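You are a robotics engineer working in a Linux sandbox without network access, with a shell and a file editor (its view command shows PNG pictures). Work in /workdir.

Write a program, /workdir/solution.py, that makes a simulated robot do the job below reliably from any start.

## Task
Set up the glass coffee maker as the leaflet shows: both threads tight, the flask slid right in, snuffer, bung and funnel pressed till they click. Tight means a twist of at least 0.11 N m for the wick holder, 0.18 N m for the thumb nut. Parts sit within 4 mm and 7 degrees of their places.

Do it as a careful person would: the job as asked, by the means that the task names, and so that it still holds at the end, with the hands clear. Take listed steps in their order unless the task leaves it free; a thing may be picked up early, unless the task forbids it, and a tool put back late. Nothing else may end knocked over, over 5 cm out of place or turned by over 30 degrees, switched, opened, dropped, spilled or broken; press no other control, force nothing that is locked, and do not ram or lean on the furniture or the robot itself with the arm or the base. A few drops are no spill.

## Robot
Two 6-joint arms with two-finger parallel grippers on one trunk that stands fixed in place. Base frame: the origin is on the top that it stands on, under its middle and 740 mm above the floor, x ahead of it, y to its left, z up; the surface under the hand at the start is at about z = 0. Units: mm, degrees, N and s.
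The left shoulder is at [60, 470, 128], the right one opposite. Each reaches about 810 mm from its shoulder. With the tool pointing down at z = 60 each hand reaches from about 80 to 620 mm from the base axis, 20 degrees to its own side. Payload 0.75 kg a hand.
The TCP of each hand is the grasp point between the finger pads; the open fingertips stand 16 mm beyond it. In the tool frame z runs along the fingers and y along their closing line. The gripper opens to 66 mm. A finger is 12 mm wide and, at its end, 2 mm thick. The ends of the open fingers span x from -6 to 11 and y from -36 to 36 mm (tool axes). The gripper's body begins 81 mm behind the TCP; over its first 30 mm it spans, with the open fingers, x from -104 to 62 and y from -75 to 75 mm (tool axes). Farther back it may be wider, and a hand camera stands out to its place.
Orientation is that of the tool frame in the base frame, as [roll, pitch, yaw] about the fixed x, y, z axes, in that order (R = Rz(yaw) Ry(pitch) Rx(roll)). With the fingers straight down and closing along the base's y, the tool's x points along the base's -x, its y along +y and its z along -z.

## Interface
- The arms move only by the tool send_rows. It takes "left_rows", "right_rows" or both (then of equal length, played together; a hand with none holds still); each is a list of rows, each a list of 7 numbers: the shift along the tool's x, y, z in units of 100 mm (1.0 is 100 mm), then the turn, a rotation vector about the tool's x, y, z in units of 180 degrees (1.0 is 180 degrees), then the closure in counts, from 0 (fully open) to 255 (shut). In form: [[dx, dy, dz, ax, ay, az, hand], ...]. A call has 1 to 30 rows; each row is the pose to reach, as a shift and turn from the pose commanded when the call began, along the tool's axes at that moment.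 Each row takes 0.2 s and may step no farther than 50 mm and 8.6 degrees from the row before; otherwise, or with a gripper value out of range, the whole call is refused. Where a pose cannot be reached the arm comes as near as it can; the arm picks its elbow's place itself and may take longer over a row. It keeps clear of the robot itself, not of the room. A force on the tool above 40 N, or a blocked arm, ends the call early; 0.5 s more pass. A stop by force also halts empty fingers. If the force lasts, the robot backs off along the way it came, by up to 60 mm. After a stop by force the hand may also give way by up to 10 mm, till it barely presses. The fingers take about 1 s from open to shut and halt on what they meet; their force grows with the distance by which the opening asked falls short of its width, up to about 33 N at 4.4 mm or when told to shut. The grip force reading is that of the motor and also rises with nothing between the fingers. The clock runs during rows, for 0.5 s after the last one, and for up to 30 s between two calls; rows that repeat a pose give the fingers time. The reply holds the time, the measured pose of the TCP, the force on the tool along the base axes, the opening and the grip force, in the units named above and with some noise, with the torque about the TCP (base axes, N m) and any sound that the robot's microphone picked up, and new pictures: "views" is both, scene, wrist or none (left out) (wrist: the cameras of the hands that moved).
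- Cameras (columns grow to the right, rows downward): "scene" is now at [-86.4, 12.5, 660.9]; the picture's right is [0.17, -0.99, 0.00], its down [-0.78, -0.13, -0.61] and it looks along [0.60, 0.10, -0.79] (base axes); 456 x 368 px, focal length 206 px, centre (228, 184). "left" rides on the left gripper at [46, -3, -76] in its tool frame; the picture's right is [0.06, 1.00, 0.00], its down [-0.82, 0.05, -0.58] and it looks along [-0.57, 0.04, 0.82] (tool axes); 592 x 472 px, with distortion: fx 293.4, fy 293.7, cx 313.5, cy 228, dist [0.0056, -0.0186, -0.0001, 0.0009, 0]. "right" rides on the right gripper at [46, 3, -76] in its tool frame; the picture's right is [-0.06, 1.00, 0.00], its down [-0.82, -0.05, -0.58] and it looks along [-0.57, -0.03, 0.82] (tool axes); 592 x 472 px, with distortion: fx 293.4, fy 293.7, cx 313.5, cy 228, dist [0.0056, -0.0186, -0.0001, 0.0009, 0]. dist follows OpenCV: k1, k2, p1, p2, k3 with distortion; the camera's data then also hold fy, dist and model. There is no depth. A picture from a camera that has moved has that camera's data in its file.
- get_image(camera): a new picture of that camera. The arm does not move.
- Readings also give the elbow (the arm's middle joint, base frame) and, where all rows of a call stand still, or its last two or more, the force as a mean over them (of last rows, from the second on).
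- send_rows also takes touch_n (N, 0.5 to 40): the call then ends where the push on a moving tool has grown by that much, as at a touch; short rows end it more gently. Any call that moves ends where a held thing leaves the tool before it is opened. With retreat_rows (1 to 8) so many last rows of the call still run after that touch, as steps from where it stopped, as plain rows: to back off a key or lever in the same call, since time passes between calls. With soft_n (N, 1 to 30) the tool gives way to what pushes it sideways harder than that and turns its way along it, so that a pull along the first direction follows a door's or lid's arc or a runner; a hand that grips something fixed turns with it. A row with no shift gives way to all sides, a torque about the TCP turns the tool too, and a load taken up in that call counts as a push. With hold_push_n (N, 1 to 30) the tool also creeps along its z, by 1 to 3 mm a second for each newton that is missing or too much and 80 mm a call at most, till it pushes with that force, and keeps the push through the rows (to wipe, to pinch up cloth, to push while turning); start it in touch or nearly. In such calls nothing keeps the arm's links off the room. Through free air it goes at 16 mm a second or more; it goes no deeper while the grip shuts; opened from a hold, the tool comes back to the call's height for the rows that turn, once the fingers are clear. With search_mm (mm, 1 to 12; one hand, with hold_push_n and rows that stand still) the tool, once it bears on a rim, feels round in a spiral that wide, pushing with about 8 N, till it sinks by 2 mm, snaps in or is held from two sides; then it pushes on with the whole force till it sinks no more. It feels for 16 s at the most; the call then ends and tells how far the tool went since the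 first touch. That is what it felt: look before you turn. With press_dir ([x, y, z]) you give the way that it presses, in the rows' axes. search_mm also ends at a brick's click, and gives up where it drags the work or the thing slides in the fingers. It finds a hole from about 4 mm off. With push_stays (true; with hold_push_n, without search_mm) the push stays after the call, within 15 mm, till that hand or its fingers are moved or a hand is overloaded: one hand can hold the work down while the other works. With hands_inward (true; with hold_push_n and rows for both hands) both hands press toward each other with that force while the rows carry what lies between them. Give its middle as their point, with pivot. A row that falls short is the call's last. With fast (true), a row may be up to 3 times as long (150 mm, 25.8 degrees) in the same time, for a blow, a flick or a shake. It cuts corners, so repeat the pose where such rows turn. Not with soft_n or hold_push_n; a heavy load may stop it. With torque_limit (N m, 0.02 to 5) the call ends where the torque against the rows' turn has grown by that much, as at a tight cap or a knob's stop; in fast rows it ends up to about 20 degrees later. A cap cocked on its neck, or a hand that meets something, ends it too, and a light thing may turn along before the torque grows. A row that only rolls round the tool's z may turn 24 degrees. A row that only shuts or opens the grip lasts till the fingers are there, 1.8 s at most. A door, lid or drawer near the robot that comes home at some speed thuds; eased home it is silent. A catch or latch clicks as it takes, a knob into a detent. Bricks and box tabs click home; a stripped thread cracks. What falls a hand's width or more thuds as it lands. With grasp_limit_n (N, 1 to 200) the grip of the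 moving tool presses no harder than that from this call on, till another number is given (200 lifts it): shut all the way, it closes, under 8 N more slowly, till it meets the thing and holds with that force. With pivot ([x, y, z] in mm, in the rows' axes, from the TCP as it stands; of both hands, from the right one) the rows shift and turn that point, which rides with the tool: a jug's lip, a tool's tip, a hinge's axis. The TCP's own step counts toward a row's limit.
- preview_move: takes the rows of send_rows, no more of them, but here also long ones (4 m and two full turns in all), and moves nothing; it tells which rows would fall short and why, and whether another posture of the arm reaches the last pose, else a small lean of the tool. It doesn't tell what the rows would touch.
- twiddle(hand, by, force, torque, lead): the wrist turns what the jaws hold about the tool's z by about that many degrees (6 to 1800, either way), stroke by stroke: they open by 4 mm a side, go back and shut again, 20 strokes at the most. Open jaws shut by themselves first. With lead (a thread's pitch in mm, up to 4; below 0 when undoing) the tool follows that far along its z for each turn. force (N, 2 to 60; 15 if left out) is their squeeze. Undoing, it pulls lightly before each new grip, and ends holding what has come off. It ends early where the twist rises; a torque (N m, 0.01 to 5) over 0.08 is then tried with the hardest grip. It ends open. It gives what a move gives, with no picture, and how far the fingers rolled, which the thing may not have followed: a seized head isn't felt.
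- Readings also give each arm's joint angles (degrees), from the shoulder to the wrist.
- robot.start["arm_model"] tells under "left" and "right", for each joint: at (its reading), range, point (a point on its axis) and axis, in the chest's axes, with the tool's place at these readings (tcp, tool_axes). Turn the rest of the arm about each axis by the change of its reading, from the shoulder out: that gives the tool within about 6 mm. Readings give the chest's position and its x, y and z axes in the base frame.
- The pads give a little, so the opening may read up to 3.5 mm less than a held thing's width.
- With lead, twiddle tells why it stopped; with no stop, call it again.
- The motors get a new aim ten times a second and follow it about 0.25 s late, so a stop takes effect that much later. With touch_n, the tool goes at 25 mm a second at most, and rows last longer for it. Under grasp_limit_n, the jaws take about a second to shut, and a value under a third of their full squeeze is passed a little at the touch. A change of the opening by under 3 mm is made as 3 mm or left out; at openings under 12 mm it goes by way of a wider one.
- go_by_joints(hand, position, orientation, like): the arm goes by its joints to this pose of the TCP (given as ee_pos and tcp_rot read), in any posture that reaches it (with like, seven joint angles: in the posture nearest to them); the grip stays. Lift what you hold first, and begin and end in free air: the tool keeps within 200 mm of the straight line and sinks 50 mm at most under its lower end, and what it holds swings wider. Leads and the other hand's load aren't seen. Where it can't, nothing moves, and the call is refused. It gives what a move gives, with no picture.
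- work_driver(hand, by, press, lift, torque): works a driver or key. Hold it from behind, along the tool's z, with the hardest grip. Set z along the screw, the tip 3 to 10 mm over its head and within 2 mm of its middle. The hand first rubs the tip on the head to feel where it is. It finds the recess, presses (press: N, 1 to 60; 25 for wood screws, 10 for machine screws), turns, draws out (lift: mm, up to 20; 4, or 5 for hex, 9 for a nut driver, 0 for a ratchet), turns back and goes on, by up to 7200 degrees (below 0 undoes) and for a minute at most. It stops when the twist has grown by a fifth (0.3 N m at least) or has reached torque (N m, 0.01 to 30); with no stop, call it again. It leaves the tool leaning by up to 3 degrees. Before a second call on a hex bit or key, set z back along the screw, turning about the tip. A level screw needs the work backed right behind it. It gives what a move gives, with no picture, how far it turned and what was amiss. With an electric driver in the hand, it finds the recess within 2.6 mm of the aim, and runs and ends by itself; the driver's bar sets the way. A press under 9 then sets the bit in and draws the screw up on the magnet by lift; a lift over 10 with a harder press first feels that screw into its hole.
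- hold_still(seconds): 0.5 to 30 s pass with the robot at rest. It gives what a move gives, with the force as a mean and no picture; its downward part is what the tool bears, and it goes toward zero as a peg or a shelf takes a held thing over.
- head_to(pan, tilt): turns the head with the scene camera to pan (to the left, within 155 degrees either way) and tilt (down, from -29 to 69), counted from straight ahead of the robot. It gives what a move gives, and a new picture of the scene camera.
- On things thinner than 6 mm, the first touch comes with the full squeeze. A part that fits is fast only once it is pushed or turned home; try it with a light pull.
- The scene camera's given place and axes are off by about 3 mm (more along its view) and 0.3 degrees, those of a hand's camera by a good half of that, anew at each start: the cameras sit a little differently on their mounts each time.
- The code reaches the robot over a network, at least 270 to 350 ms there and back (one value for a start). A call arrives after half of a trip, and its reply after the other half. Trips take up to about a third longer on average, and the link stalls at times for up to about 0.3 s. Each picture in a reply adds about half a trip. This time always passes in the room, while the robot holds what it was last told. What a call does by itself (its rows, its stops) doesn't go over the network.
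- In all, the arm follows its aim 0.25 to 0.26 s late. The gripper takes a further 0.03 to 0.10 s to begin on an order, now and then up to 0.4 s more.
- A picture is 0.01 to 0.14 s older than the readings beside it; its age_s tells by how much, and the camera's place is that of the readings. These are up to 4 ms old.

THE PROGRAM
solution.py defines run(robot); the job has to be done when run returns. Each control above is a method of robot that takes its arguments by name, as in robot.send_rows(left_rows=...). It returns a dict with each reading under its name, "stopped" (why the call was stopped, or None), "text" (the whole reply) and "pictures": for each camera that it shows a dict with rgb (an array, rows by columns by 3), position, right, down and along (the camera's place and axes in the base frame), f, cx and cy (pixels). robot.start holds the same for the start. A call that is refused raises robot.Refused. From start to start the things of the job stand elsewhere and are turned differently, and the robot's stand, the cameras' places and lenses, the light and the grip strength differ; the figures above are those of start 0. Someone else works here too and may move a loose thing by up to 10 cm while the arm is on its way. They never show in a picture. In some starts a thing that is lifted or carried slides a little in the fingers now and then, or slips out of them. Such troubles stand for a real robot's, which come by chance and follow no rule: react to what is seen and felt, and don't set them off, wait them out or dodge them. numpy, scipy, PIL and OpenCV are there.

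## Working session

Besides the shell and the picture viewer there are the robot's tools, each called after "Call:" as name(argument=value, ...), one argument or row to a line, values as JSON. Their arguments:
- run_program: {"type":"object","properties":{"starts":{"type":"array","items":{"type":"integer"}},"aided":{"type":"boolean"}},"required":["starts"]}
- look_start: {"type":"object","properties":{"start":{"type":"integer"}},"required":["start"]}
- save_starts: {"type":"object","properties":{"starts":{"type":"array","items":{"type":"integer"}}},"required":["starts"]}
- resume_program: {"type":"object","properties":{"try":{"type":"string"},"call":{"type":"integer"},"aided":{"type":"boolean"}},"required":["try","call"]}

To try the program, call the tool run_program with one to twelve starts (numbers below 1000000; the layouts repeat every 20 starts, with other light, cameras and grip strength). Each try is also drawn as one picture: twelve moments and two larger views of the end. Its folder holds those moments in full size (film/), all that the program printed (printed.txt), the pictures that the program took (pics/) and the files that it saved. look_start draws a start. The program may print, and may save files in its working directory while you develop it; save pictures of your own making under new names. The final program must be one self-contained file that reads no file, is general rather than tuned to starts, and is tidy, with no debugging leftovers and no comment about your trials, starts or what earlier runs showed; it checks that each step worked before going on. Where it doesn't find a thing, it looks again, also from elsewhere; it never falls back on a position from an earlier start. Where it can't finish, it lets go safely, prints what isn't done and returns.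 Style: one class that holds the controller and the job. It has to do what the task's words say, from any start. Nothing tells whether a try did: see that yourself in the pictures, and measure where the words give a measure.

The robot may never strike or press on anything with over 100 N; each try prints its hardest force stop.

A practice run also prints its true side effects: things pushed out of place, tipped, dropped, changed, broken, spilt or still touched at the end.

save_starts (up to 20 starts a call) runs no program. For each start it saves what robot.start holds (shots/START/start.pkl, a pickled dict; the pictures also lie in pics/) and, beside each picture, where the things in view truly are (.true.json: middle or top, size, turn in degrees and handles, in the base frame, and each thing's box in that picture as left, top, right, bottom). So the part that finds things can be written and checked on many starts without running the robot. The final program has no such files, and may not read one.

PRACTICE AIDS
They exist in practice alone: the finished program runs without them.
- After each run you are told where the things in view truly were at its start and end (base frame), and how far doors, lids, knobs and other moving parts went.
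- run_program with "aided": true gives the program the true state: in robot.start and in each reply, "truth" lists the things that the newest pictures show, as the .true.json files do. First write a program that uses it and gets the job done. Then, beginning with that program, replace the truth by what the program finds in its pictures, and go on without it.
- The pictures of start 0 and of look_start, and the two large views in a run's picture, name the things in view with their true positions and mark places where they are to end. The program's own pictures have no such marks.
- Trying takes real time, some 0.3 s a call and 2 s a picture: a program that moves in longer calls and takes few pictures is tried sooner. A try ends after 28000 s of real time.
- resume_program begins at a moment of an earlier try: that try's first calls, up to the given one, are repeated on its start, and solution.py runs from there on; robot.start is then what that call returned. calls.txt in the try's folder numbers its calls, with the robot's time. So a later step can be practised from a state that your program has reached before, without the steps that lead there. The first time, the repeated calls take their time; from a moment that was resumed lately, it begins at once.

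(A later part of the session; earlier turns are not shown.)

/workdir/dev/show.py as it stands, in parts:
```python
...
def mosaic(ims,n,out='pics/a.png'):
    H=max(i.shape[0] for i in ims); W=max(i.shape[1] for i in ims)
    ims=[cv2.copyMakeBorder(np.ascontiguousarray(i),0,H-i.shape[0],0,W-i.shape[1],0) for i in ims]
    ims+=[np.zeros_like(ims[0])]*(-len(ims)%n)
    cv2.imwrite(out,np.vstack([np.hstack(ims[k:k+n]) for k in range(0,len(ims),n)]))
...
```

```bash
cd /workdir; cat src/a_geometry.py src/b_shapes.py
```

```text
"""Set up the glass coffee maker with two arms.

Poses are 4 x 4 matrices; lengths are in mm, angles in degrees and forces in N.
"""
from types import SimpleNamespace

import cv2
import numpy as np
from scipy.spatial.distance import cdist
from scipy.spatial.transform import Rotation

X, Y, Z = range(3)
UP = np.array([0.0, 0.0, 1.0])


# ------------------------------------------------------------------ poses

def shift(*offset):
    """Pure shift, given as three numbers or as an array of vectors."""
    offset = np.asarray(offset[0] if len(offset) == 1 else offset, float)
    pose = np.tile(np.eye(4), offset.shape[:-1] + (1, 1))
    pose[..., :3, 3] = offset
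    return pose


def spin(axis, degrees):
    """Pure turn about X, Y or Z."""
    angle = np.radians(np.asarray(degrees, float))
    i, j = (axis + 1) % 3, (axis + 2) % 3
    pose = np.tile(np.eye(4), angle.shape + (1, 1))
    pose[..., i, i] = pose[..., j, j] = np.cos(angle)
    pose[..., j, i] = np.sin(angle)
    pose[..., i, j] = -np.sin(angle)
    return pose


def nudge(six):
    """The pose with this shift and rotation vector."""
    six = np.asarray(six, float)
    pose = shift(six[..., :3])
    pose[..., :3, :3] = Rotation.from_rotvec(np.radians(six[..., 3:])).as_matrix()
    return pose


def six_of(pose):
    """The shift and rotation vector of a pose."""
    turn = Rotation.from_matrix(pose[..., :3, :3]).as_rotvec()
    return np.concatenate([pose[..., :3, 3], np.degrees(turn)], -1)


def carry(pose, points):
    return points @ np.swapaxes(pose[..., :3, :3], -1, -2) + pose[..., None, :3, 3]


def line(start, end, mm, degrees):
    """Poses on the straight way from start to end, at most these steps apart."""
    way = six_of(inv(start) @ end)
    count = int(max(norm(way[:3]) / mm, norm(way[3:]) / degrees)) + 1
    return start @ nudge(np.arange(1, count + 1)[:, None] / count * way)


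def heading_of(pose):
    return np.degrees(np.arctan2(pose[..., 1, 0], pose[..., 0, 0]))


def wrap(degrees):
    return (np.asarray(degrees) + 180) % 360 - 180


def norm(vectors):
    return np.linalg.norm(vectors, axis=-1)


def unit(vectors):
    return vectors / np.maximum(norm(vectors), 1e-9)[..., None]


inv = np.linalg.inv


# -------------------------------------------------------------------- arm

HANDS = ("left", "right")
OTHER = {"left": "right", "right": "left"}
UPPER_ARM = np.array([59.55, 0.0, 300.0])
FOREARM, HAND_LENGTH = 300.0, 199.8
JOINT_AXES = (Z, Y, Y, Z, Y, Z)
JOINT_OFFSETS = shift([(0, 0, 0), (0, 0, 0), UPPER_ARM, (0, 0, FOREARM), (0, 0, 0), (0, 0, 0)])
JOINT_LOW = np.array([-170.0, -60, 14, -170, 12, -170])
JOINT_HIGH = np.array([170.0, 66, 170, 170, 122, 170])
JOINT_EFFORT = np.array([1.0, 1.0, 0.8, 0.5, 0.5, 0.3])
LINK_WEIGHTS = ((1, 7.8, (42, 0, 210)), (2, 7.4, (0, 0, 165)), (5, 9.3, (-6, 0, 90)))
FRICTION = np.array([0.35, 0.55, 0.42, 0.06, 0.06, 0.2])
SAG = np.array([0.0, 0.15, 0.15, 1.3, 0.6, 0.0])
COMPLIANCE = np.degrees(1 / np.array([43.0, 265, 227, 20, 37.1, 22]))
WIDEST = 66.0
PAD = shift(0, 0, 8)


def links(shoulder, joints):
    """The frames after each joint and, last, that of the tool."""
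    frames = [shift(shoulder)]
    for k, axis in enumerate(JOINT_AXES):
        frames.append(frames[-1] @ JOINT_OFFSETS[k] @ spin(axis, joints[..., k]))
    return np.stack(frames[1:] + [frames[-1] @ shift(0, 0, HAND_LENGTH)], -3)


def twists(frames):
    """Per joint, the motion (shift at the origin, turn) that one radian of it gives."""
    axes = np.stack([frames[..., k, :3, axis] for k, axis in enumerate(JOINT_AXES)], -2)
    return np.concatenate([np.cross(frames[..., :6, :3, 3], axes), axes], -1)


def joint_torques(frames, point, force):
    """The torques (N m) that a force at a point exerts on the joints."""
    wrench = np.concatenate([np.broadcast_to(force, point.shape), np.cross(point, force)], -1)
    return (twists(frames) @ wrench[..., None])[..., 0] / 1000


def own_weight(joints):
    frames = links(np.zeros(3), joints)
    return sum(joint_torques(frames, (frames[..., link, :, :] @ [*centre, 1])[..., :3], -weight * UP)
               * (np.arange(6) <= link) for link, weight, centre in LINK_WEIGHTS)


def inverse(shoulder, pose):
    """The joints for a tool pose, elbow up and wrist bent forward."""
    wrist = pose[..., :3, 3] - HAND_LENGTH * pose[..., :3, 2] - shoulder
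    upper, crank = norm(UPPER_ARM), np.arctan2(UPPER_ARM[0], UPPER_ARM[2])
    bend = np.arccos(np.clip((norm(wrist) ** 2 - upper ** 2 - FOREARM ** 2) / (2 * upper * FOREARM), -1, 1))
    lean = (np.arctan2(norm(wrist[..., :2]), wrist[..., 2]) - crank
            - np.arctan2(FOREARM * np.sin(bend), upper + FOREARM * np.cos(bend)))
    arm = np.degrees([np.arctan2(wrist[..., 1], wrist[..., 0]), lean, bend + crank])
    rest = np.swapaxes(spin(Z, arm[0]) @ spin(Y, arm[1] + arm[2]), -1, -2) @ pose
    hand = np.degrees([np.arctan2(rest[..., 1, 2], rest[..., 0, 2]), np.arccos(np.clip(rest[..., 2, 2], -1, 1)),
                       np.arctan2(rest[..., 2, 1], -rest[..., 2, 0])])
    return np.stack([*arm, *hand], -1)


def joint_room(joints):
    return np.minimum(joints - JOINT_LOW, JOINT_HIGH - joints).min(-1)


def hand_balls(gap):
    """Balls (x, y, z, radius) in the tool's frame that cover the gripper."""
    balls = [(48, 0, -80, 15), (28, 0, -88, 13), (0, 0, -100, 22), (-45, 0, -125, 20),
             (0, 0, -130, 36), (0, 0, -165, 34), (0, 0, -200, 38)]
    for side in (-1, 1):
        balls += [(-72, side * 8, -120, 19), (-92, side * 12, -104, 20), (-102, side * 12, -122, 19)]
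        for edge in (-1, 1):
            balls += [(edge * x, side * (gap / 2 + y), z, radius) for x, y, z, radius in (
                (2, 1.5, 13.5, 2.5), (3, 2.5, 6, 3.5), (4, 4, -4, 4.5), (6, 6, -16, 6), (8, 9, -32, 9),
                (10, 12, -50, 12), (10, 14, -68, 14))]
            balls += [(edge * 8, side * y, -96, 15) for y in (20, 42, 63)]
    return np.array(balls, float)


ARM_BALLS = ([(1, (0, 0, z), 32) for z in range(60, 271, 30)] + [(1, (0, 0, 300), 42), (2, (0, 0, 0), 45)]
             + [(2, (0, 0, z), 30 if z < 150 else 36) for z in range(30, 271, 30)])


def hand_pose(point, heading, tilt):
    """The tool with its pads at a point, closing level; tilt swings the fingers from straight down toward heading."""
    return shift(point) @ spin(Z, heading) @ spin(Y, 180 - np.asarray(tilt, float)) @ inv(PAD)


# ----------------------------------------------------------------- shapes

STAND, BURNER, WICK, SNUFFER = "stand", "burner", "wick holder", "snuffer"
BRACKET, NUT, FLASK, BUNG = "bracket", "thumb nut", "flask", "bung"
FUNNEL, ROD, LID, RACK, LEAFLET = "funnel", "filter rod", "lid", "funnel holder", "leaflet"
POST = shift(-72, 0, 0)
FIELD_SCALE, FIELD_RIM = 3, 12


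def solid(paint, outline, heights=None, frame=np.eye(4)):
    """A body turned from an (r, z) outline or, with heights, drawn up from an (x, y) outline."""
    outline = np.array(outline, float)
    drawn = outline.copy()
    if heights is None:
        drawn[drawn[:, 0] == 0, 0] = -FIELD_RIM
    corner = drawn.min(0) - FIELD_RIM
    size = np.ceil((drawn.max(0) + FIELD_RIM - corner) * FIELD_SCALE).astype(int)
    inside = np.zeros(size[::-1], np.uint8)
    cv2.fillPoly(inside, [np.round((drawn - corner) * FIELD_SCALE).astype(np.int32)], 1)
    field = cv2.distanceTransform(1 - inside, cv2.DIST_L2, 5) - cv2.distanceTransform(inside, cv2.DIST_L2, 5)
    return SimpleNamespace(paint=paint, outline=outline, heights=heights, frame=frame, unframe=inv(frame),
                           corner=corner, field=field.T / FIELD_SCALE)


def box(paint, xs, ys, zs):
    return solid(paint, [(xs[0], ys[0]), (xs[1], ys[0]), (xs[1], ys[1]), (xs[0], ys[1])], zs)


def arc(x, y, radius, start, end, count):
    angles = np.radians(np.linspace(start, end, count))
    return list(zip(x + radius * np.cos(angles), y + radius * np.sin(angles)))


def mirrored(half):
    return half + [(x, -y) for x, y in half[::-1]]


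def distance_to(solids, points):
    """Signed distance from points to a shape; a solid painted None is a hole in those before it."""
    distance = np.full(points.shape[:-1], np.inf)
    for body in solids:
        local = points @ body.unframe[:3, :3].T + body.unframe[:3, 3]
        flat = local[..., :2] if body.heights else np.stack([norm(local[..., :2]), local[..., 2]], -1)
        cell = (flat - body.corner) * FIELD_SCALE
        nearest = np.clip(cell, 0, np.array(body.field.shape) - 1)
        index = np.rint(nearest).astype(int)
        gap = body.field[index[..., 0], index[..., 1]] + norm(cell - nearest) / FIELD_SCALE
        if body.heights:
            beyond = np.maximum(body.heights[0] - local[..., 2], local[..., 2] - body.heights[1])
            gap = np.hypot(np.maximum(gap, 0), np.maximum(beyond, 0)) + np.minimum(np.maximum(gap, beyond), 0)
        distance = np.minimum(distance, gap) if body.paint else np.maximum(distance, -gap)
    return distance


def rim_points(outline, step):
    """Points along a closed outline, with the outward normals."""
    sides = np.roll(outline, -1, 0) - outline
    ends = np.cumsum(norm(sides))
    along = np.arange(step / 2, ends[-1], step)
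    side = np.searchsorted(ends, along)
    forward = unit(sides[side])
    return outline[side] + sides[side] + (along - ends[side])[:, None] * forward, forward[:, ::-1] * [1, -1]


def skin(solids, step):
    """Evenly spread points on a shape's surface, with their normals and paints."""
    points, normals, paints = [], [], []
    for body in filter(lambda body: body.paint, solids):
        rim, outward = rim_points(body.outline, step)
        if body.heights:
            low, high = body.heights
            levels = np.linspace(low, high, 2 * int((high - low) / step + 1) + 1)[1::2]
            rows = [(*at, z, *out, 0) for at, out in zip(rim, outward) for z in levels]
            stride = max(1, round(step * FIELD_SCALE))
            grid = np.argwhere(body.field[::stride, ::stride] < -0.5) * stride / FIELD_SCALE + body.corner
            rows += [(*at, z, 0, 0, out) for at in grid for z, out in ((low, -1), (high, 1))]
        else:
            rows = [(r * c, r * s, z, nr * c, nr * s, nz) for (r, z), (nr, nz) in zip(rim, outward) if r > 0.1
                    for c, s in arc(0, 0, 1, z * 40, z * 40 + 360, int(6.3 * r / step) + 3)[1:]]
        rows = np.array(rows).reshape(-1, 6)
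        points.append(carry(body.frame, rows[:, :3]))
        normals.append(rows[:, 3:] @ body.frame[:3, :3].T)
        paints += [body.paint] * len(rows)
    return np.vstack(points), np.vstack(normals), np.array(paints)


SHAPES = {
    STAND: [
        solid("steel", mirrored(arc(0, 0, 62, 2, 156.3, 40) + [(-88, 16.7), (-92, 11.7)]), (0, 11.7)),
        solid(None, [(0, 5), (27.8, 5), (27.8, 11.7), (0, 11.7)]),
        solid("steel", [(0, 11.7), (10.8, 11.7), (6.9, 22.9), (6.9, 174), (11.7, 174), (11.7, 176.5), (0, 176.5)],
              frame=POST),
        box("steel", (-76.6, -67.4), (-4.6, 4.6), (176.5, 193.9)),
        solid("steel", [(0, 193.9), (2.4, 193.9), (2.4, 207), (0, 207)], frame=POST)],
    BURNER: [solid("copper", [(0, 0), (26, 0), (26, 21.2), (10.9, 26), (10.9, 36), (7.85, 36), (7.85, 26), (0, 26)])],
    WICK: [
        solid("brass", [(0, 0), (15.3, 0), (15.3, 14.8), (4.6, 14.8), (4.6, 21.6), (0, 21.6)]),
        solid("white", [(0, 21.6), (3.3, 21.6), (3.3, 27), (0, 27)])],
    SNUFFER: [solid("steel", [(0, 0), (9, 0), (9, 15.3), (5, 17.4), (0, 18)])],
    NUT: [solid("brass", [(0, 0), (9.5, 0), (9.5, 11.4), (13.8, 11.4), (13.8, 21.3), (0, 23)])],
    BUNG: [solid("red", [(6.5, 0), (14.5, 0), (14.5, 14), (21, 14), (21, 24), (8.7, 24), (6.5, 22)])],
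    FLASK: [
        solid("glass", [(0, 0)] + arc(0, 35.6, 40, -62, 62, 14) + [(18.8, 110.2), (0, 110.2)]),
        solid("dark", [(18.6, 110.2), (25.9, 110.2), (25.9, 125), (18.6, 125)])],
    LID: [solid("dark", [(0, 0), (30.7, 0), (30.7, 5), (37, 5), (37, 8.8), (4.7, 12.2), (4.7, 25.5)]
                + arc(7.2, 28.5, 3, -90, 0, 5) + arc(6.2, 30, 4, 0, 90, 6) + [(0, 34)])],
    BRACKET: [
        solid("dark", mirrored([(-33, 8.6), (-36, 11.6), (-55, 11.6), (-58, 8.6)]), (0, 20)),
        box(None, (-50.2, -40.6), (-4.8, 4.8), (0, 20)),
        solid("dark", mirrored(arc(27, 0, 19.9, 175, 90, 10) + [(50, 19.9), (58, 23.9), (58, 28)]
                               + arc(27, 0, 28, 90, 161.5, 10) + [(-33, 8.9)]), (0, 8.6))],
    FUNNEL: [solid("glass", [(0, 0), (6.8, 0), (6.8, 112), (14, 112), (14, 127), (19.5, 128), (24.5, 131), (28.8, 136),
                             (32.2, 143), (34.3, 150), (35, 159), (35, 217), (0, 217)])],
    ROD: [solid("white", [(0, 0), (3, 0), (3, 43), (17, 43), (17, 45), (10.5, 53), (3, 53), (3, 100.6), (6.5, 102.6),
                          (6.5, 117), (0, 117)])],
    RACK: [
        box("wood", (-75, 75), (-40, 40), (0, 11.5)), box("wood", (-58, -4), (-23.5, 23), (119, 130)),
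        box("wood", (-58, -4), (-23.5, 23), (40, 50)), box("wood", (-58, -4), (23, 33.6), (11.5, 130)),
        box("wood", (30.5, 69.5), (-22, 17), (11.5, 60))],
    LEAFLET: [solid("paper", [(-97, 0), (97, 0), (97, 265), (40, 265)], (-210, 210), spin(Z, 90) @ spin(X, 90))],
}
TRUNK = [solid("dark", [(0, 0), (45, 0), (45, 90), (0, 90)]),
         solid("dark", [(0, 0), (32, 0), (32, 700), (0, 700)], frame=spin(Y, -8))]
ARM_BASE = [solid("dark", [(0, 0), (128, 0), (110, 60), (108, 150), (60, 185), (0, 185)])]
SKINS = {name: skin(solids, 12)[0] for name, solids in SHAPES.items() if name != LEAFLET}
```

```bash
cd /workdir; cat src/d_motion.py; cat dev/phys0.py; cat dev/e12.py; cat mkp.sh
```

```text
    # ------------------------------------------------------------- moving

    def call(self, control, **arguments):
        before = {hand: self.joints[hand] for hand in HANDS}
        self.read(getattr(self.robot, control)(**arguments))
        for hand in HANDS:
            self.forget_drift(hand, self.joints[hand] - before[hand])
        return self.reply

    def read(self, reply):
        self.reply = reply
        for hand in HANDS:
            pose = shift(reply[hand + "_ee_pos"])
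            pose[:3, :3] = Rotation.from_euler("xyz", reply[hand + "_tcp_rot"], degrees=True).as_matrix()
            self.read_tool[hand] = pose
            self.joints[hand] = inverse(self.shoulder[hand], pose)
            self.gap[hand] = reply[hand + "_finger_gap"]

    def resync(self, hand):
        """Take the arm to be at rest and unloaded, so that its reading tells its order."""
        self.order[hand] = self.joints[hand] + self.slack[hand] - SAG * own_weight(self.joints[hand])

    def send(self, hand, orders, **options):
        """Play joint orders as rows; true if they ran to their end."""
        ends = np.vstack([self.order[hand], orders])
        tools = links(self.shoulder[hand], ends)[:, 6]
        steps = six_of(inv(tools[:-1]) @ tools[1:])
        counts = np.maximum(norm(steps[:, :3]) / 42, norm(steps[:, 3:]) / 7.5).astype(int) + 1
        orders = np.vstack([np.linspace(a, b, count + 1)[1:] for a, b, count in zip(ends, ends[1:], counts)])
        for first in range(0, len(orders), 30):
            batch = np.vstack([self.order[hand], orders[first:first + 30]])
            poses = links(self.shoulder[hand], batch)[:, 6]
            steps = six_of(inv(poses[0]) @ poses[1:]) / np.repeat([100, 180], 3)
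            rows = [[*map(float, step), self.closure[hand]] for step in steps]
            reply = self.call("send_rows", **{hand + "_rows": rows}, **options)
            self.order[hand] = batch[-1]
            if reply["stopped"] or "out of reach" in reply["text"]:
                self.slack[hand] = np.zeros(6)
                self.resync(hand)
                return False
        return True

    def orders_for(self, hand, path):
        """The orders that make the joints' readings follow a path despite friction and sag."""
        at, orders = self.joints[hand], []
        for joints in path:
            moving = np.abs(joints - at) > 0.04
            self.slack[hand] = np.where(moving, FRICTION * np.sign(joints - at), self.slack[hand])
            at = np.where(moving, joints, at)
            orders.append(at + self.slack[hand])
        return np.array(orders) - SAG * own_weight(path)

    def drive(self, hand, path, **options):
        """Follow a path of joint readings through free air."""
        orders = self.orders_for(hand, path)
        arrived = self.send(hand, np.vstack([orders, orders[-1]]), **options)
        self.resync(hand)
        return arrived

    def glide(self, hand, goal, step=8.0, **options):
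        """Go straight to a pose."""
        return self.drive(hand, self.solve(hand, line(self.pose(hand), goal, step, 3)), **options)

    def settle(self, hand, goal, onward, tip=np.zeros(3), within=0.6):
        """Bring a point of the tool onto its line, each joint arriving the way it will go on, so friction is taken up."""
        target = self.solve(hand, goal)
        sense = np.where(self.solve(hand, shift(10 * onward) @ goal) >= target, 1, -1)
        for _ in range(5):
            miss = (carry(goal, tip) - carry(self.pose(hand), tip))[0]
            slack_wrong = self.slack[hand] * sense <= 0
            if norm(np.cross(miss, onward)) < within and abs(miss @ onward) < 2 * within and not slack_wrong.any():
                break
            back = sense * (0.15 + FRICTION / 2) * (slack_wrong | ((target - self.joints[hand]) * sense < 0.04))
            self.drive(hand, target - np.outer([1, 1, 0.6, 0.25, 0], back))
            within *= 1.15

    def bearing(self, hand, joints, force, tip=np.zeros(3)):
        """What to add to the joints' orders so that a point of the tool exerts a force."""
        frames = self.true_links(hand, joints)
        return COMPLIANCE * joint_torques(frames, carry(frames[..., 6, :, :], tip)[..., 0, :], force)

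    def paced(self, hand, way):
        """Spread rows over a way through joint space, slow at both ends."""
        dense = np.vstack([way[:1]] + [np.linspace(a, b, 41)[1:] for a, b in zip(way, way[1:])])
        tools = links(self.shoulder[hand], dense)[:, 6]
        steps = six_of(inv(tools[:-1]) @ tools[1:])
        effort = np.max([norm(steps[:, :3]) / 30, norm(steps[:, 3:]) / 6, np.abs(np.diff(dense, axis=0)).max(1) / 7], 0)
        gone = np.r_[0, np.cumsum(effort + 1e-9)]
        count = int(gone[-1]) + 4
        pace = np.minimum(np.minimum(np.arange(1, count + 1) / 2, np.arange(count, 0, -1) / 4), 1)
        marks = np.cumsum(pace) / pace.sum() * gone[-1]
        return np.stack([np.interp(marks, gone, angles) for angles in dense.T], -1)

    def travel(self, hand, goal, **options):
        """Go to a pose round whatever is in the way."""
        way = self.route(hand, self.solve(hand, goal))
        return way is not None and self.drive(hand, self.paced(hand, way), **options)

    def route(self, hand, goal, margin=18.0):
        """Corners of a short, clear way through joint space, or None: trees grow from both ends till they meet."""
        ends = np.array([self.joints[hand], goal])
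        places, rooms = self.tool_at(hand, ends)[:, :3, 3], self.clearance(hand, ends)

        def clear(starts, stops):
            """The margin may dwindle toward an end that lies close to something."""
            verdicts = np.ones(len(starts), bool)
            for spacing in (14, 2):
                legs = [np.linspace(a, b, int(np.abs((b - a) * JOINT_EFFORT).max() / spacing) + 3)
                        for a, b in zip(starts[verdicts], stops[verdicts])]
                if legs:
                    path = np.vstack(legs)
                    away = cdist(places, self.tool_at(hand, path)[:, :3, 3])
                    fine = self.clearance(hand, path) >= np.minimum(margin, (rooms[:, None] - 1 + 0.15 * away).min(0))
                    verdicts[verdicts] = np.logical_and.reduceat(fine, np.cumsum([0] + [len(leg) for leg in legs[:-1]]))
            return verdicts

        trees, tried = ([ends[:1]], [ends[1:]]), set()
        for attempt in range(14):
            tips = [np.array([way[-1] for way in tree]) for tree in trees]
            lengths = [np.array([norm(np.diff(way, axis=0) * JOINT_EFFORT).sum() for way in tree]) for tree in trees]
            cost = cdist(tips[0] * JOINT_EFFORT, tips[1] * JOINT_EFFORT) + 0.5 * (lengths[0][:, None] + lengths[1])
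            cost *= self.random.uniform(1, 1 + attempt / 8, cost.shape)
            pairs = [pair for pair in zip(*np.unravel_index(cost.argsort(None), cost.shape)) if pair not in tried][:24]
            tried.update(pairs)
            if pairs:
                first, second = np.array(pairs).T
                joined = np.flatnonzero(clear(tips[0][first], tips[1][second]))
                if len(joined):
                    way = np.vstack([trees[0][first[joined[0]]], trees[1][second[joined[0]]][::-1]])
                    kept = [0]
                    while kept[-1] < len(way) - 1:
                        later = np.arange(kept[-1] + 1, len(way))
                        kept.append(later[clear(way[[kept[-1]] * len(later)], way[later])].max(initial=later[0]))
                    return way[kept]
            for tree, own, others in zip(trees, tips, tips[::-1]):
                roots = self.random.integers(len(tree), size=16)
                moves = (self.random.normal(size=(16, 3)) * 70 + 80 * UP) * self.random.uniform(0.2, 1.3, (16, 1))
                shoots = self.solve(hand, shift(moves) @ self.tool_at(hand, own[roots]))
                shoots += (self.random.choice(others, 16) - shoots) * self.random.uniform(0, 1, (16, 6)) ** 4
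                shoots = np.clip(shoots, JOINT_LOW, JOINT_HIGH)
                tree += [np.vstack([tree[root], shoot])
                         for root, shoot, fine in zip(roots, shoots, clear(own[roots], shoots)) if fine]
        return None

    def body(self, hand, joints, gap=None, load=None):
        """Centres and radii of balls that cover the arm, the hand and what it holds."""
        frames = self.true_links(hand, joints)
        balls = hand_balls(self.gap[hand] if gap is None else gap)
        if load is not None:
            balls = np.vstack([balls, np.c_[load, np.zeros(len(load))]])
        arm = np.stack([frames[:, link] @ [*centre, 1] for link, centre, _ in ARM_BALLS], 1)[..., :3]
        radii = np.r_[[radius for _, _, radius in ARM_BALLS], balls[:, 3]]
        return np.concatenate([arm, carry(frames[:, 6], balls[:, :3])], 1), radii

    def clearance(self, hand, joints, gap=None, ignore=(), partner=True):
        """For each posture, the least room between the arm and anything else."""
        held = self.held(hand)
        load = carry(self.within(hand, held), SKINS[held]) if held and held not in ignore else None
        centres, radii = self.body(hand, joints, gap, load)
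        arm = len(ARM_BALLS)
        room = centres[..., 2] - radii
        things = [(SHAPES[name], self.pose(name), 0) for name in self.parent
                  if name in SHAPES and name != held and name not in ignore]
        things += [(TRUNK, np.eye(4), 0)]
        things += [(ARM_BASE, shift(self.shoulder[side] * [1, 1, 0]), arm * (side == hand)) for side in HANDS]
        for solids, pose, first in things:
            reach = max(np.abs(body.outline).max() + norm(body.frame[:2, 3]) for body in solids) + 110
            near = norm(centres[..., :2] - pose[:2, 3]) < reach
            near[:, :first] = False
            if near.any():
                gaps = distance_to(solids, carry(inv(pose), centres[near])) - radii[np.nonzero(near)[1]]
                room[near] = np.minimum(room[near], gaps)
        for normal, offset in self.walls:
            room = np.minimum(room, offset - centres[..., :2] @ normal - radii)
        own = norm(centres[:, arm:, None] - centres[:, None, :arm - 6:2]) - radii[:arm - 6:2]
        room[:, arm:] = np.minimum(room[:, arm:], own.min(-1) - radii[arm:])
        if partner:
            others, sizes = self.body(OTHER[hand], self.joints[OTHER[hand]][None])
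            apart = (cdist(centres.reshape(-1, 3), others[0]) - sizes).min(-1)
            room = np.minimum(room, apart.reshape(room.shape) - radii - 10)
        return room.min(1)


import pickle, time, os
np.set_printoptions(precision=2,suppress=True,linewidth=200)
TN={'coffee maker stand':STAND,'spirit burner':BURNER,'wick holder':WICK,'snuffer cap':SNUFFER,'flask bracket':BRACKET,'thumb nut':NUT,'coffee flask':FLASK,'rubber bung':BUNG,'glass funnel':FUNNEL,'filter rod':ROD,'funnel lid':LID,'funnel holder':RACK,'leaflet':LEAFLET}
CAL={'left':([.6,-.43,.7,-1.67,-.76,3.62],[0,-.01,-.04,-.16,-.11,0],[-.2,1.07,.6],[.09,.09,.02]),'right':([1.26,.6,-.97,-3.88,2.31,-.18],[0,-.05,-.03,-.22,-.47,0],[3.24,1.26,-3.72],[-.24,.11,.04])}
class Job:
    def __init__(self,robot):
        self.robot=robot; self.shoulder={'left':np.array([60.,470,128]),'right':np.array([60.,-470,128])}
        self.read_tool={};self.joints={};self.gap={};self.order={};self.slack={h:np.zeros(6) for h in HANDS};self.closure={h:0 for h in HANDS}
        self.random=np.random.default_rng(0); self.walls=[(np.array([0,-1.]),660)]; self.parent={}; self.base={}; self.truth={}; self.log=[]
        self.read(robot.start); self.take()
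        for h in HANDS: self.resync(h)
    def take(self):
        for t in self.reply.get('truth',[]):
            n=TN[t['name']]; self.truth[n]=t
            if self.parent.get(n) is None:
                self.parent[n]=None; T=shift(*t['centre'][:2],t['foot_top_z'][0])@spin(Z,t['yaw'])
                self.base[n]=T@shift(15,0,0) if n==STAND else T
    def forget_drift(self,h,d):
        if h=='left':
            self.take(); r=dict(self.reply); r['order']=dict(self.order); r['slack']=dict(self.slack); r['parent']=dict(self.parent); self.log.append(r)
    def true_links(self,h,q):
        o,f,s,b=map(np.array,CAL[h]); return shift(self.shoulder[h]+s)@nudge([0,0,0,*b])@links(np.zeros(3),q+o+f*own_weight(q))
    def tool_at(self,h,q): return self.true_links(h,q)[...,6,:,:]
    def solve(self,h,T):
        o,f,s,b=map(np.array,CAL[h]); q=inverse(np.zeros(3),inv(shift(self.shoulder[h]+s)@nudge([0,0,0,*b]))@T)-o; return q-f*own_weight(q)
    def pose(self,n):
        if n in HANDS: return self.tool_at(n,self.joints[n])
        return self.base[n] if self.parent[n] is None else self.pose(self.parent[n])@self.base[n]
    def within(self,a,b): return inv(self.pose(a))@self.pose(b)
    def held(self,h): return next((n for n,p in self.parent.items() if p==h),None)
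    def attach(self,n,p):
        T=self.pose(n); self.parent[n]=p; self.base[n]=T if p is None else inv(self.pose(p))@T
    def say(self,h,tag,*names):
        r=self.reply; T=self.pose(h); odd=[l for l in r['text'].split('\n') if not l.startswith(('left_','right_','clock','chest','head','truth','left joints','right joints','taken','right hand'[:0]+'~'))]
        print(f"{tag} t{r['clock']}",(T@PAD)[:3,3].round(1),'F',r.get(h+'_mean force',r[h+'_force']),'M',r[h+'_torque'],'g',r[h+'_finger_gap'],r[h+'_finger_force'],*[f"{n}{self.truth[n]['centre']} y{self.truth[n]['yaw']} t{self.truth[n]['tilt']}" for n in names],*odd)
    n0=0
    def pic(self,c):
        r=self.robot.get_image(camera=c); self.reply={**self.reply,**r}; self.forget_drift('left',0)
    def grip(self,h,c,**o):
        self.closure[h]=c; self.send(h,self.order[h][None],**o)
    def best(self,h,point,tilt,way,gap=66,ignore=(),headings=np.arange(-180,180,10.)):
        T=hand_pose(np.array(point,float),headings,tilt); out=[]
        for t in T:
            q=self.solve(h,np.array([shift(0,0,u)@t@shift(0,0,-b) for u,b in way])); out.append(min(joint_room(q).min(),30)+min(self.clearance(h,q,gap,ignore).min(),20)*3-0.03*np.abs(q[:,[3,5]]).max())
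        k=np.argmax(out); print('  best',headings[k],round(out[k],1),self.solve(h,T[k]).round(0)); return T[k]
    def pick(self,h,n,z,tilt,gap=66,up=70,at=(0,0),**kw):
        for k in range(3):
            p=(self.pose(n)@[*at,z,1])[:3]
            if k and norm(p-p0)<3: break
            p0=p; T=self.best(h,p,tilt,[(0,0),(0,25),(0,50),(up,0)],gap,[n],**({'headings':kw['rel']+heading_of(self.pose(n))} if 'rel' in kw else kw))
            self.closure[h]=int(255*(1-gap/66)); assert self.travel(h,T@shift(0,0,-50),views='wrist')
        self.glide(h,T@shift(0,0,-5)); self.settle(h,T,T[:3,2]); self.say(h,'at '+n,n)
        self.grip(h,255,views='wrist'); self.say(h,'shut',n); self.attach(n,h); self.base[n][1,3]=0 if at==(0,0) else self.base[n][1,3]
        self.glide(h,shift(0,0,up)@T,views='both'); self.say(h,'lifted',n); print('   expected',self.pose(n)[:3,3])
        return T
    def servo(self,h,n,goal,xy,k=2):
        for i in range(k):
            self.settle(h,goal,-UP); self.pic(h); self.say(h,'servo',n)
            e=np.r_[np.array(xy)-self.truth[n]['centre'][:2],0]
            goal=shift((self.pose(h)[:3,3]-goal[:3,3])*[1,1,0]+e)@goal
            if norm(e)<0.6: break
        self.settle(h,goal,-UP); return goal
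    def lower(self,h,goal,step=2,**o):
        self.send(h,self.orders_for(h,self.solve(h,np.concatenate([line(self.pose(h),goal,step,2),[goal,goal]]))),**o)
    def push(self,h,F,tip=np.array([0,0,8.]),n=5,**o):
        q=self.joints[h]; end=q+self.slack[h]-SAG*own_weight(q)+self.bearing(h,q,np.array(F,float),tip)
        self.send(h,np.vstack([np.linspace(self.order[h],end,n+1)[1:],end,end,end]),**o)
    def roll(self,h,a,step=8,**o):
        n=int(abs(a)/step)+1; self.send(h,self.order[h]+np.outer(np.r_[np.arange(1,n+1)/n,1],[0,0,0,0,0,a]),**o)
    def swing(self,h,c,h0,h1,tilt,F=0,step=6,**o):
        path=self.solve(h,hand_pose(np.array(c,float),np.r_[np.linspace(h0,h1,int(abs(h1-h0)/step)+2),h1],tilt))
        self.send(h,self.orders_for(h,path)+self.bearing(h,path,-F*UP,np.array([0,0,8.])),**o)
    def odd(self): return [l for l in self.reply['text'].split('\n') if not l.startswith(('left_','right_','clock','chest','head','truth','left joints','right joints','taken','right hand'[:0]+'~'))]
    def leave(self,h,n,gap,back=50,*names):
        self.push(h,[0,0,0],n=2); self.grip(h,int(255*(1-gap/66)),views='wrist'); self.attach(n,None); self.take()
        self.glide(h,self.pose(h)@shift(0,0,-back),views='both'); self.say(h,'left',n,*names)
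    def dev(self,h): print('    dev',self.order[h]+SAG*own_weight(self.joints[h])-self.joints[h],'q',self.joints[h])
    def save(self):
        pickle.dump(self.log,open('log.pkl','wb')); pickle.dump({k:getattr(self,k) for k in('order','slack','closure','parent','base','truth')}|{'n0':len(self.log)+self.n0},open('state.pkl','wb'))
    def load(self,run): self.__dict__.update(pickle.load(open(f'/workdir/runs/{run}/state.pkl','rb'))); self.take()

def run(robot):
    j=Job(robot); h='left'; j.load('028_start1')
    try:
        c=j.pose(BUNG)[:3,3]*[1,1,0]
        p=(j.pose(FUNNEL)@[0,0,120.5,1])[:3]; t=-72
        j.closure[h]=int(255*(1-40/66))
        print(j.travel('right',hand_pose(p+[60,-130,10],115,85)@spin(Z,0),views='both'))
        T=j.best(h,p,t,[(0,0),(0,25),(0,60),(60,0),(125,0)],38,[FUNNEL])
        for tt in (-90,-80,-72,-65,-60,60,65,72,80):
            q=j.solve(h,hand_pose(p,30 if tt<0 else -150,tt))[None]; print(tt,j.clearance(h,q,28,[FUNNEL]),j.clearance(h,q,32,[RACK,ROD]),j.clearance(h,q,40,[RACK,ROD]))
        assert j.travel(h,T@shift(0,0,-60),views='wrist')
        for d in (30,15,5):
            j.glide(h,T@shift(0,0,-d),views='wrist'); j.say(h,'near',FUNNEL,RACK)
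        j.settle(h,T,T[:3,2]); j.pic(h); j.pic('right'); j.say(h,'at',FUNNEL,RACK)
        j.grip(h,255,views='wrist'); j.say(h,'shut',FUNNEL,RACK); j.attach(FUNNEL,h); j.pic('right')
        for d in (10,40,80,125):
            j.glide(h,shift(0,0,d)@T,step=5,views='wrist'); j.say(h,'up',FUNNEL,RACK)
        j.pic('right'); j.travel('right',hand_pose([330,-170,270],110,75))
        T=j.best(h,c+[0,0,214+8.5],t,[(0,0),(0,40),(60,0),(120,0)],30,[FUNNEL,BUNG])
        assert j.travel(h,shift(0,0,135)@T,views='both'); j.glide(h,shift(0,0,122)@T); G=j.servo(h,FUNNEL,shift(0,0,118)@T,c[:2]); j.pic('right')
        for d in (4,8,14,30,60,90,105,112,116,119):
            j.lower(h,shift(0,0,-d)@G,step=3,views='wrist'); j.say(h,'down',FUNNEL,BUNG); print(j.truth[FUNNEL]['foot_top_z'])
        j.pic('right')
        for F in (5,10,15,20):
            j.push(h,[0,0,-F],views='wrist'); j.say(h,'push%d'%F,FUNNEL,BUNG); print(j.truth[FUNNEL]['foot_top_z'])
            if 'heard' in j.reply['text']: break
        j.pic('right')
    finally: j.save()
cat src/a_geometry.py src/b_shapes.py dev/phys0.py src/d_motion.py dev/$1.py > solution.py; python3 -c "import solution"
```

```bash
cd /workdir; cat runs/029_start1/printed.txt | cut -c1-260; ls runs/029_start1/pics | head -80; cat dev/show.py
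```

```text
True
  best 30.0 26.6 [-43.  -5. 144. -63.  88. -41.]
-90 [-11.67] [0.56] [2.09]
-80 [-4.47] [-1.64] [-0.11]
-72 [2.4] [-3.34] [-1.37]
-65 [1.86] [-5.53] [-2.87]
-60 [1.52] [-7.4] [-4.54]
60 [1.52] [-7.4] [-4.54]
65 [1.86] [-5.53] [-2.87]
72 [2.4] [-3.34] [-1.37]
80 [-4.47] [-1.64] [-0.11]
near t1076.6 [ 80.7 235.6 147.2] F [2.1, -0.5, -2.5] M [0.03, 0.02, -0.03] g 39.8 0.3 funnel[55.0, 221.0, 127.0] y54.0 t1 funnel holder[70.0, 248.0, 65.0] y57.0 t0
near t1078.2 [ 68.9 227.8 142.8] F [4.3, -1.2, -1.8] M [0.01, 0.04, -0.07] g 39.8 0.3 funnel[50.0, 217.0, 127.0] y50.0 t1 funnel holder[65.0, 244.0, 65.0] y54.0 t0
near t1079.8 [ 60.7 223.2 140.5] F [2.7, 2.9, 4.3] M [0.26, -0.07, -0.07] g 40.0 0.6 funnel[48.0, 216.0, 127.0] y48.0 t1 funnel holder[64.0, 243.0, 65.0] y54.0 t0
at t1090.2 [ 56.4 220.5 139.8] F [0.4, 3.3, 21.4] M [1.23, -0.76, -0.03] g 40.0 1.2 funnel[44.0, 214.0, 127.0] y51.0 t1 funnel holder[60.0, 241.0, 65.0] y52.0 t0
shut t1092.7 [ 55.8 220.8 140.4] F [-0.93, 4.94, 21.56] M [1.19, -0.78, 0.44] g 24.0 32.1 funnel[43.0, 214.0, 132.0] y51.0 t1 funnel holder[60.0, 239.0, 65.0] y51.0 t0
up t1094.8 [ 56.5 222.7 141.6] F [-0.7, 0.1, -5.0] M [-0.07, 0.0, 0.09] g 23.8 31.7 funnel[44.0, 215.0, 133.0] y51.0 t1 funnel holder[61.0, 241.0, 65.0] y51.0 t0
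up t1097.6 [ 56.2 221.3 178.1] F [-0.6, -0.6, -4.6] M [0.03, -0.14, -0.02] g 23.6 32.2 funnel[44.0, 214.0, 169.0] y51.0 t2 funnel holder[61.0, 241.0, 65.0] y51.0 t0
up t1100.7 [ 55.5 220.6 218.5] F [0.2, -0.3, -4.3] M [0.02, -0.14, 0.04] g 23.6 32.0 funnel[43.0, 214.0, 210.0] y50.0 t2 funnel holder[61.0, 241.0, 65.0] y51.0 t0
up t1103.9 [ 56.4 220.8 265.7] F [0.6, 0.0, -3.0] M [-0.04, 0.01, -0.06] g 23.6 31.9 funnel[44.0, 214.0, 257.0] y51.0 t2 funnel holder[61.0, 241.0, 65.0] y51.0 t0
  best 150.0 79.4 [-91.   9. 106.  87.  57.  67.]
servo t1130.8 [230.6  -2.6 340.9] F [-0.7, 0.1, 0.1] M [0.05, 0.08, 0.06] g 23.2 32.0 funnel[242.0, -8.0, 332.0] y170.0 t11
servo t1133.4 [219.6   3.9 340. ] F [0.1, -0.1, 0.7] M [0.09, 0.06, 0.06] g 23.2 31.6 funnel[231.0, -2.0, 331.0] y170.0 t11
down t1136.0 [220.3   3.7 336.9] F [-0.18, -0.18, 0.18] M [0.04, 0.03, -0.03] g 23.2 31.8 funnel[231.0, -2.0, 327.0] y170.0 t11 bung[192.0, 22.0, 202.0] y119.0 t0
[212.0, 443.0]
down t1137.8 [220.2   4.3 332.9] F [-0.12, -4.38, 0.13] M [0.07, 0.07, 0.05] g 23.2 31.4 funnel[231.0, -1.0, 323.0] y170.0 t11 bung[192.0, 22.0, 202.0] y119.0 t0
[208.0, 439.0]
down t1139.9 [219.6   4.8 328.9] F [0.44, -4.27, 0.64] M [0.08, 0.06, 0.06] g 23.2 31.7 funnel[231.0, -1.0, 320.0] y170.0 t11 bung[191.0, 23.0, 202.0] y119.0 t0
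[205.0, 435.0]
down t1142.7 [223.2   4.5 326. ] F [0.91, -2.04, 8.51] M [-0.03, -0.01, 0.05] g 23.2 32.6 funnel[234.0, -1.0, 317.0] y170.0 t12 bung[192.0, 23.0, 201.0] y119.0 t5
[202.0, 432.0]
down t1147.0 [218.1   3.4 283.7] F [0.9, 0.0, 1.3] M [0.05, 0.0, 0.03] g 0.0 25.1 funnel[574.0, -29.0, -337.0] y-133.0 t126 bung[191.0, 23.0, 202.0] y119.0 t0 heard: thud stopped in row 17 (left hand): the held thing left the tool; the commanded pose is now th
[-437.0, -237.0]
down t1150.8 [219.2   4.5 248.7] F [-0.56, -0.7, 1.85] M [0.03, 0.03, 0.03] g 0.0 24.7 funnel[835.0, -95.0, -714.0] y-159.0 t79 bung[191.0, 23.0, 202.0] y119.0 t0 heard: thud
[-782.0, -646.0]
down t1153.3 [219.    3.8 232.6] F [-0.54, -1.15, 1.71] M [0.06, 0.0, 0.08] g 0.0 25.3 funnel[835.0, -95.0, -714.0] y-159.0 t79 bung[191.0, 23.0, 202.0] y119.0 t0
[-782.0, -646.0]
down t1155.1 [219.3   4.9 226.7] F [-0.4, -0.43, 1.52] M [0.05, -0.04, 0.06] g 0.0 24.7 funnel[835.0, -95.0, -714.0] y-159.0 t79 bung[191.0, 23.0, 202.0] y119.0 t0
[-782.0, -646.0]
down t1156.7 [219.6   5.  222.7] F [-0.37, -0.12, 2.11] M [0.06, -0.02, 0.09] g 0.0 25.4 funnel[835.0, -95.0, -714.0] y-159.0 t79 bung[191.0, 23.0, 202.0] y119.0 t0
[-782.0, -646.0]
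down t1158.3 [219.4   4.8 219.8] F [-0.25, -0.19, 1.89] M [0.07, 0.0, 0.07] g 0.0 24.8 funnel[835.0, -95.0, -714.0] y-159.0 t79 bung[191.0, 23.0, 202.0] y119.0 t0
[-782.0, -646.0]
push5 t1161.4 [219.7   5.6 217.8] F [0.04, -1.17, 11.22] M [0.2, 0.26, 0.07] g 0.0 25.0 funnel[835.0, -95.0, -714.0] y-159.0 t79 bung[191.0, 23.0, 201.0] y119.0 t1 heard: snap
[-782.0, -646.0]
550_right.json
550_right.png
551_right.json
551_right.png
551_scene.json
551_scene.png
552_left.json
552_left.png
553_left.json
553_left.png
554_left.json
554_left.png
555_left.json
555_left.png
561_left.json
561_left.png
562_right.json
562_right.png
563_left.json
563_left.png
564_right.json
564_right.png
565_left.json
565_left.png
566_left.json
566_left.png
567_left.json
567_left.png
568_left.json
568_left.png
569_right.json
569_right.png
571_left.json
571_left.png
571_scene.json
571_scene.png
572_left.json
572_left.png
572_scene.json
572_scene.png
576_left.json
576_left.png
578_left.json
578_left.png
579_right.json
579_right.png
580_left.json
580_left.png
581_left.json
581_left.png
582_left.json
582_left.png
583_left.json
583_left.png
584_left.json
584_left.png
585_left.json
585_left.png
586_left.json
586_left.png
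587_left.json
587_left.png
588_left.json
588_left.png
589_left.json
589_left.png
590_right.json
590_right.png
591_left.json
591_left.png
592_right.json
592_right.png
import sys,pickle,cv2,numpy as np
def mosaic(ims,n,out='pics/a.png'):
    H=max(i.shape[0] for i in ims); W=max(i.shape[1] for i in ims)
    ims=[cv2.copyMakeBorder(np.ascontiguousarray(i),0,H-i.shape[0],0,W-i.shape[1],0) for i in ims]
    ims+=[np.zeros_like(ims[0])]*(-len(ims)%n)
    cv2.imwrite(out,np.vstack([np.hstack(ims[k:k+n]) for k in range(0,len(ims),n)]))
if __name__=='__main__':
    L=pickle.load(open(sys.argv[1]+'/log.pkl','rb')); ims=[]
    for i,r in enumerate(L):
        if r.get('tag') and r['pictures']:
            for c,p in r['pictures'].items():
                im=np.ascontiguousarray(p['rgb'][::-1,::-1,::-1]); cv2.putText(im,f"{i} {r['tag']}",(150,460),0,0.7,(0,255,255),2); ims.append(im[150:,100:460])
    print(len(ims)); mosaic(ims,6)
```

View /workdir/runs/029_start1/film.png

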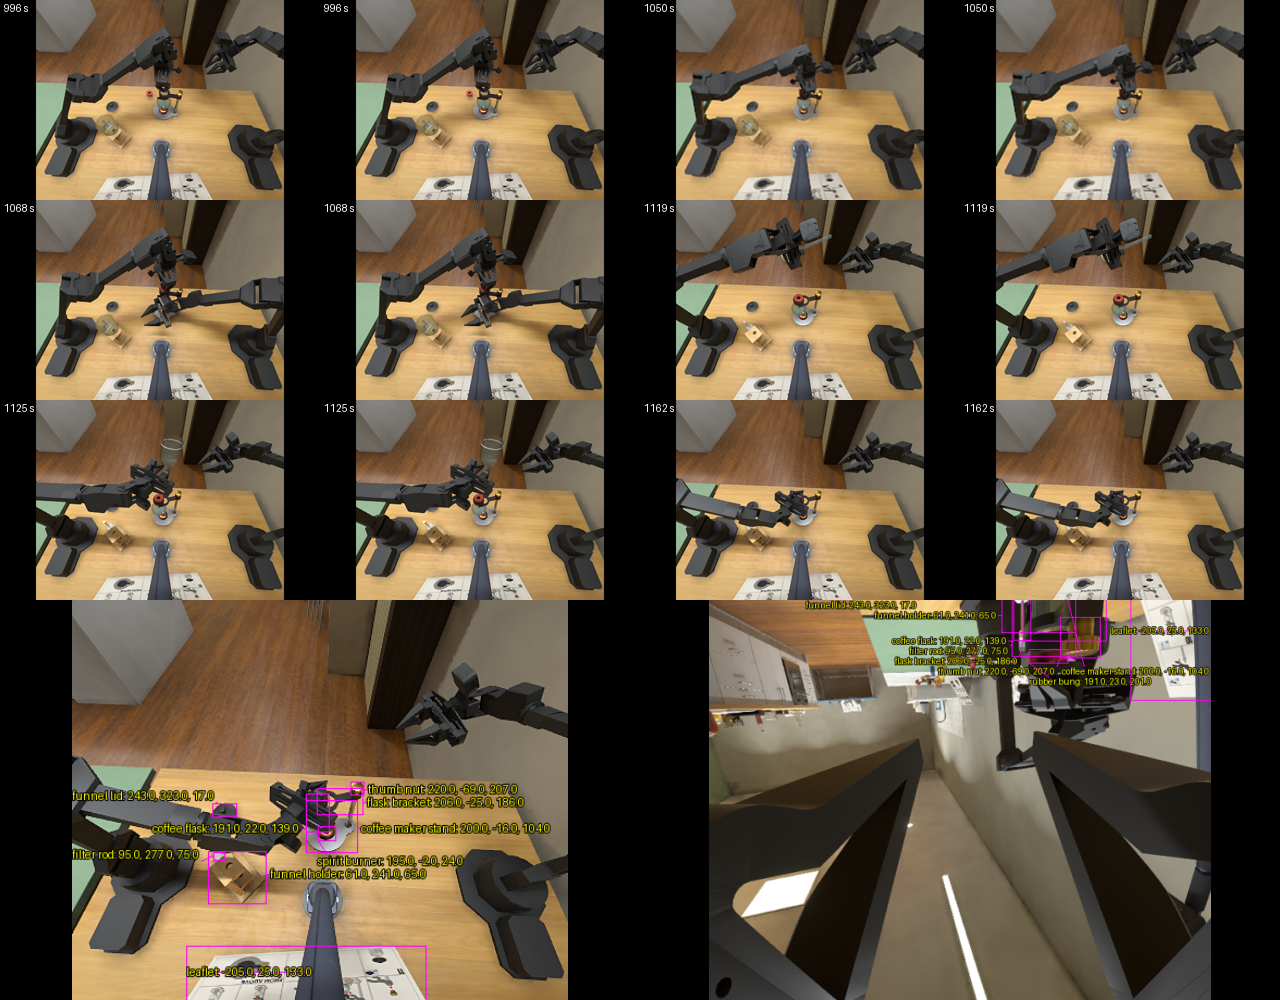

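```bash
cd /workdir; python3 -c "
import cv2,sys
sys.path.insert(0,'dev')
from show import mosaic
ims=[cv2.imread('runs/029_start1/pics/%s.png'%n) for n in ['550_right','552_left','553_left','561_left','562_right','569_right']]
mosaic(ims,3)
"
```

```text
(no output)
```

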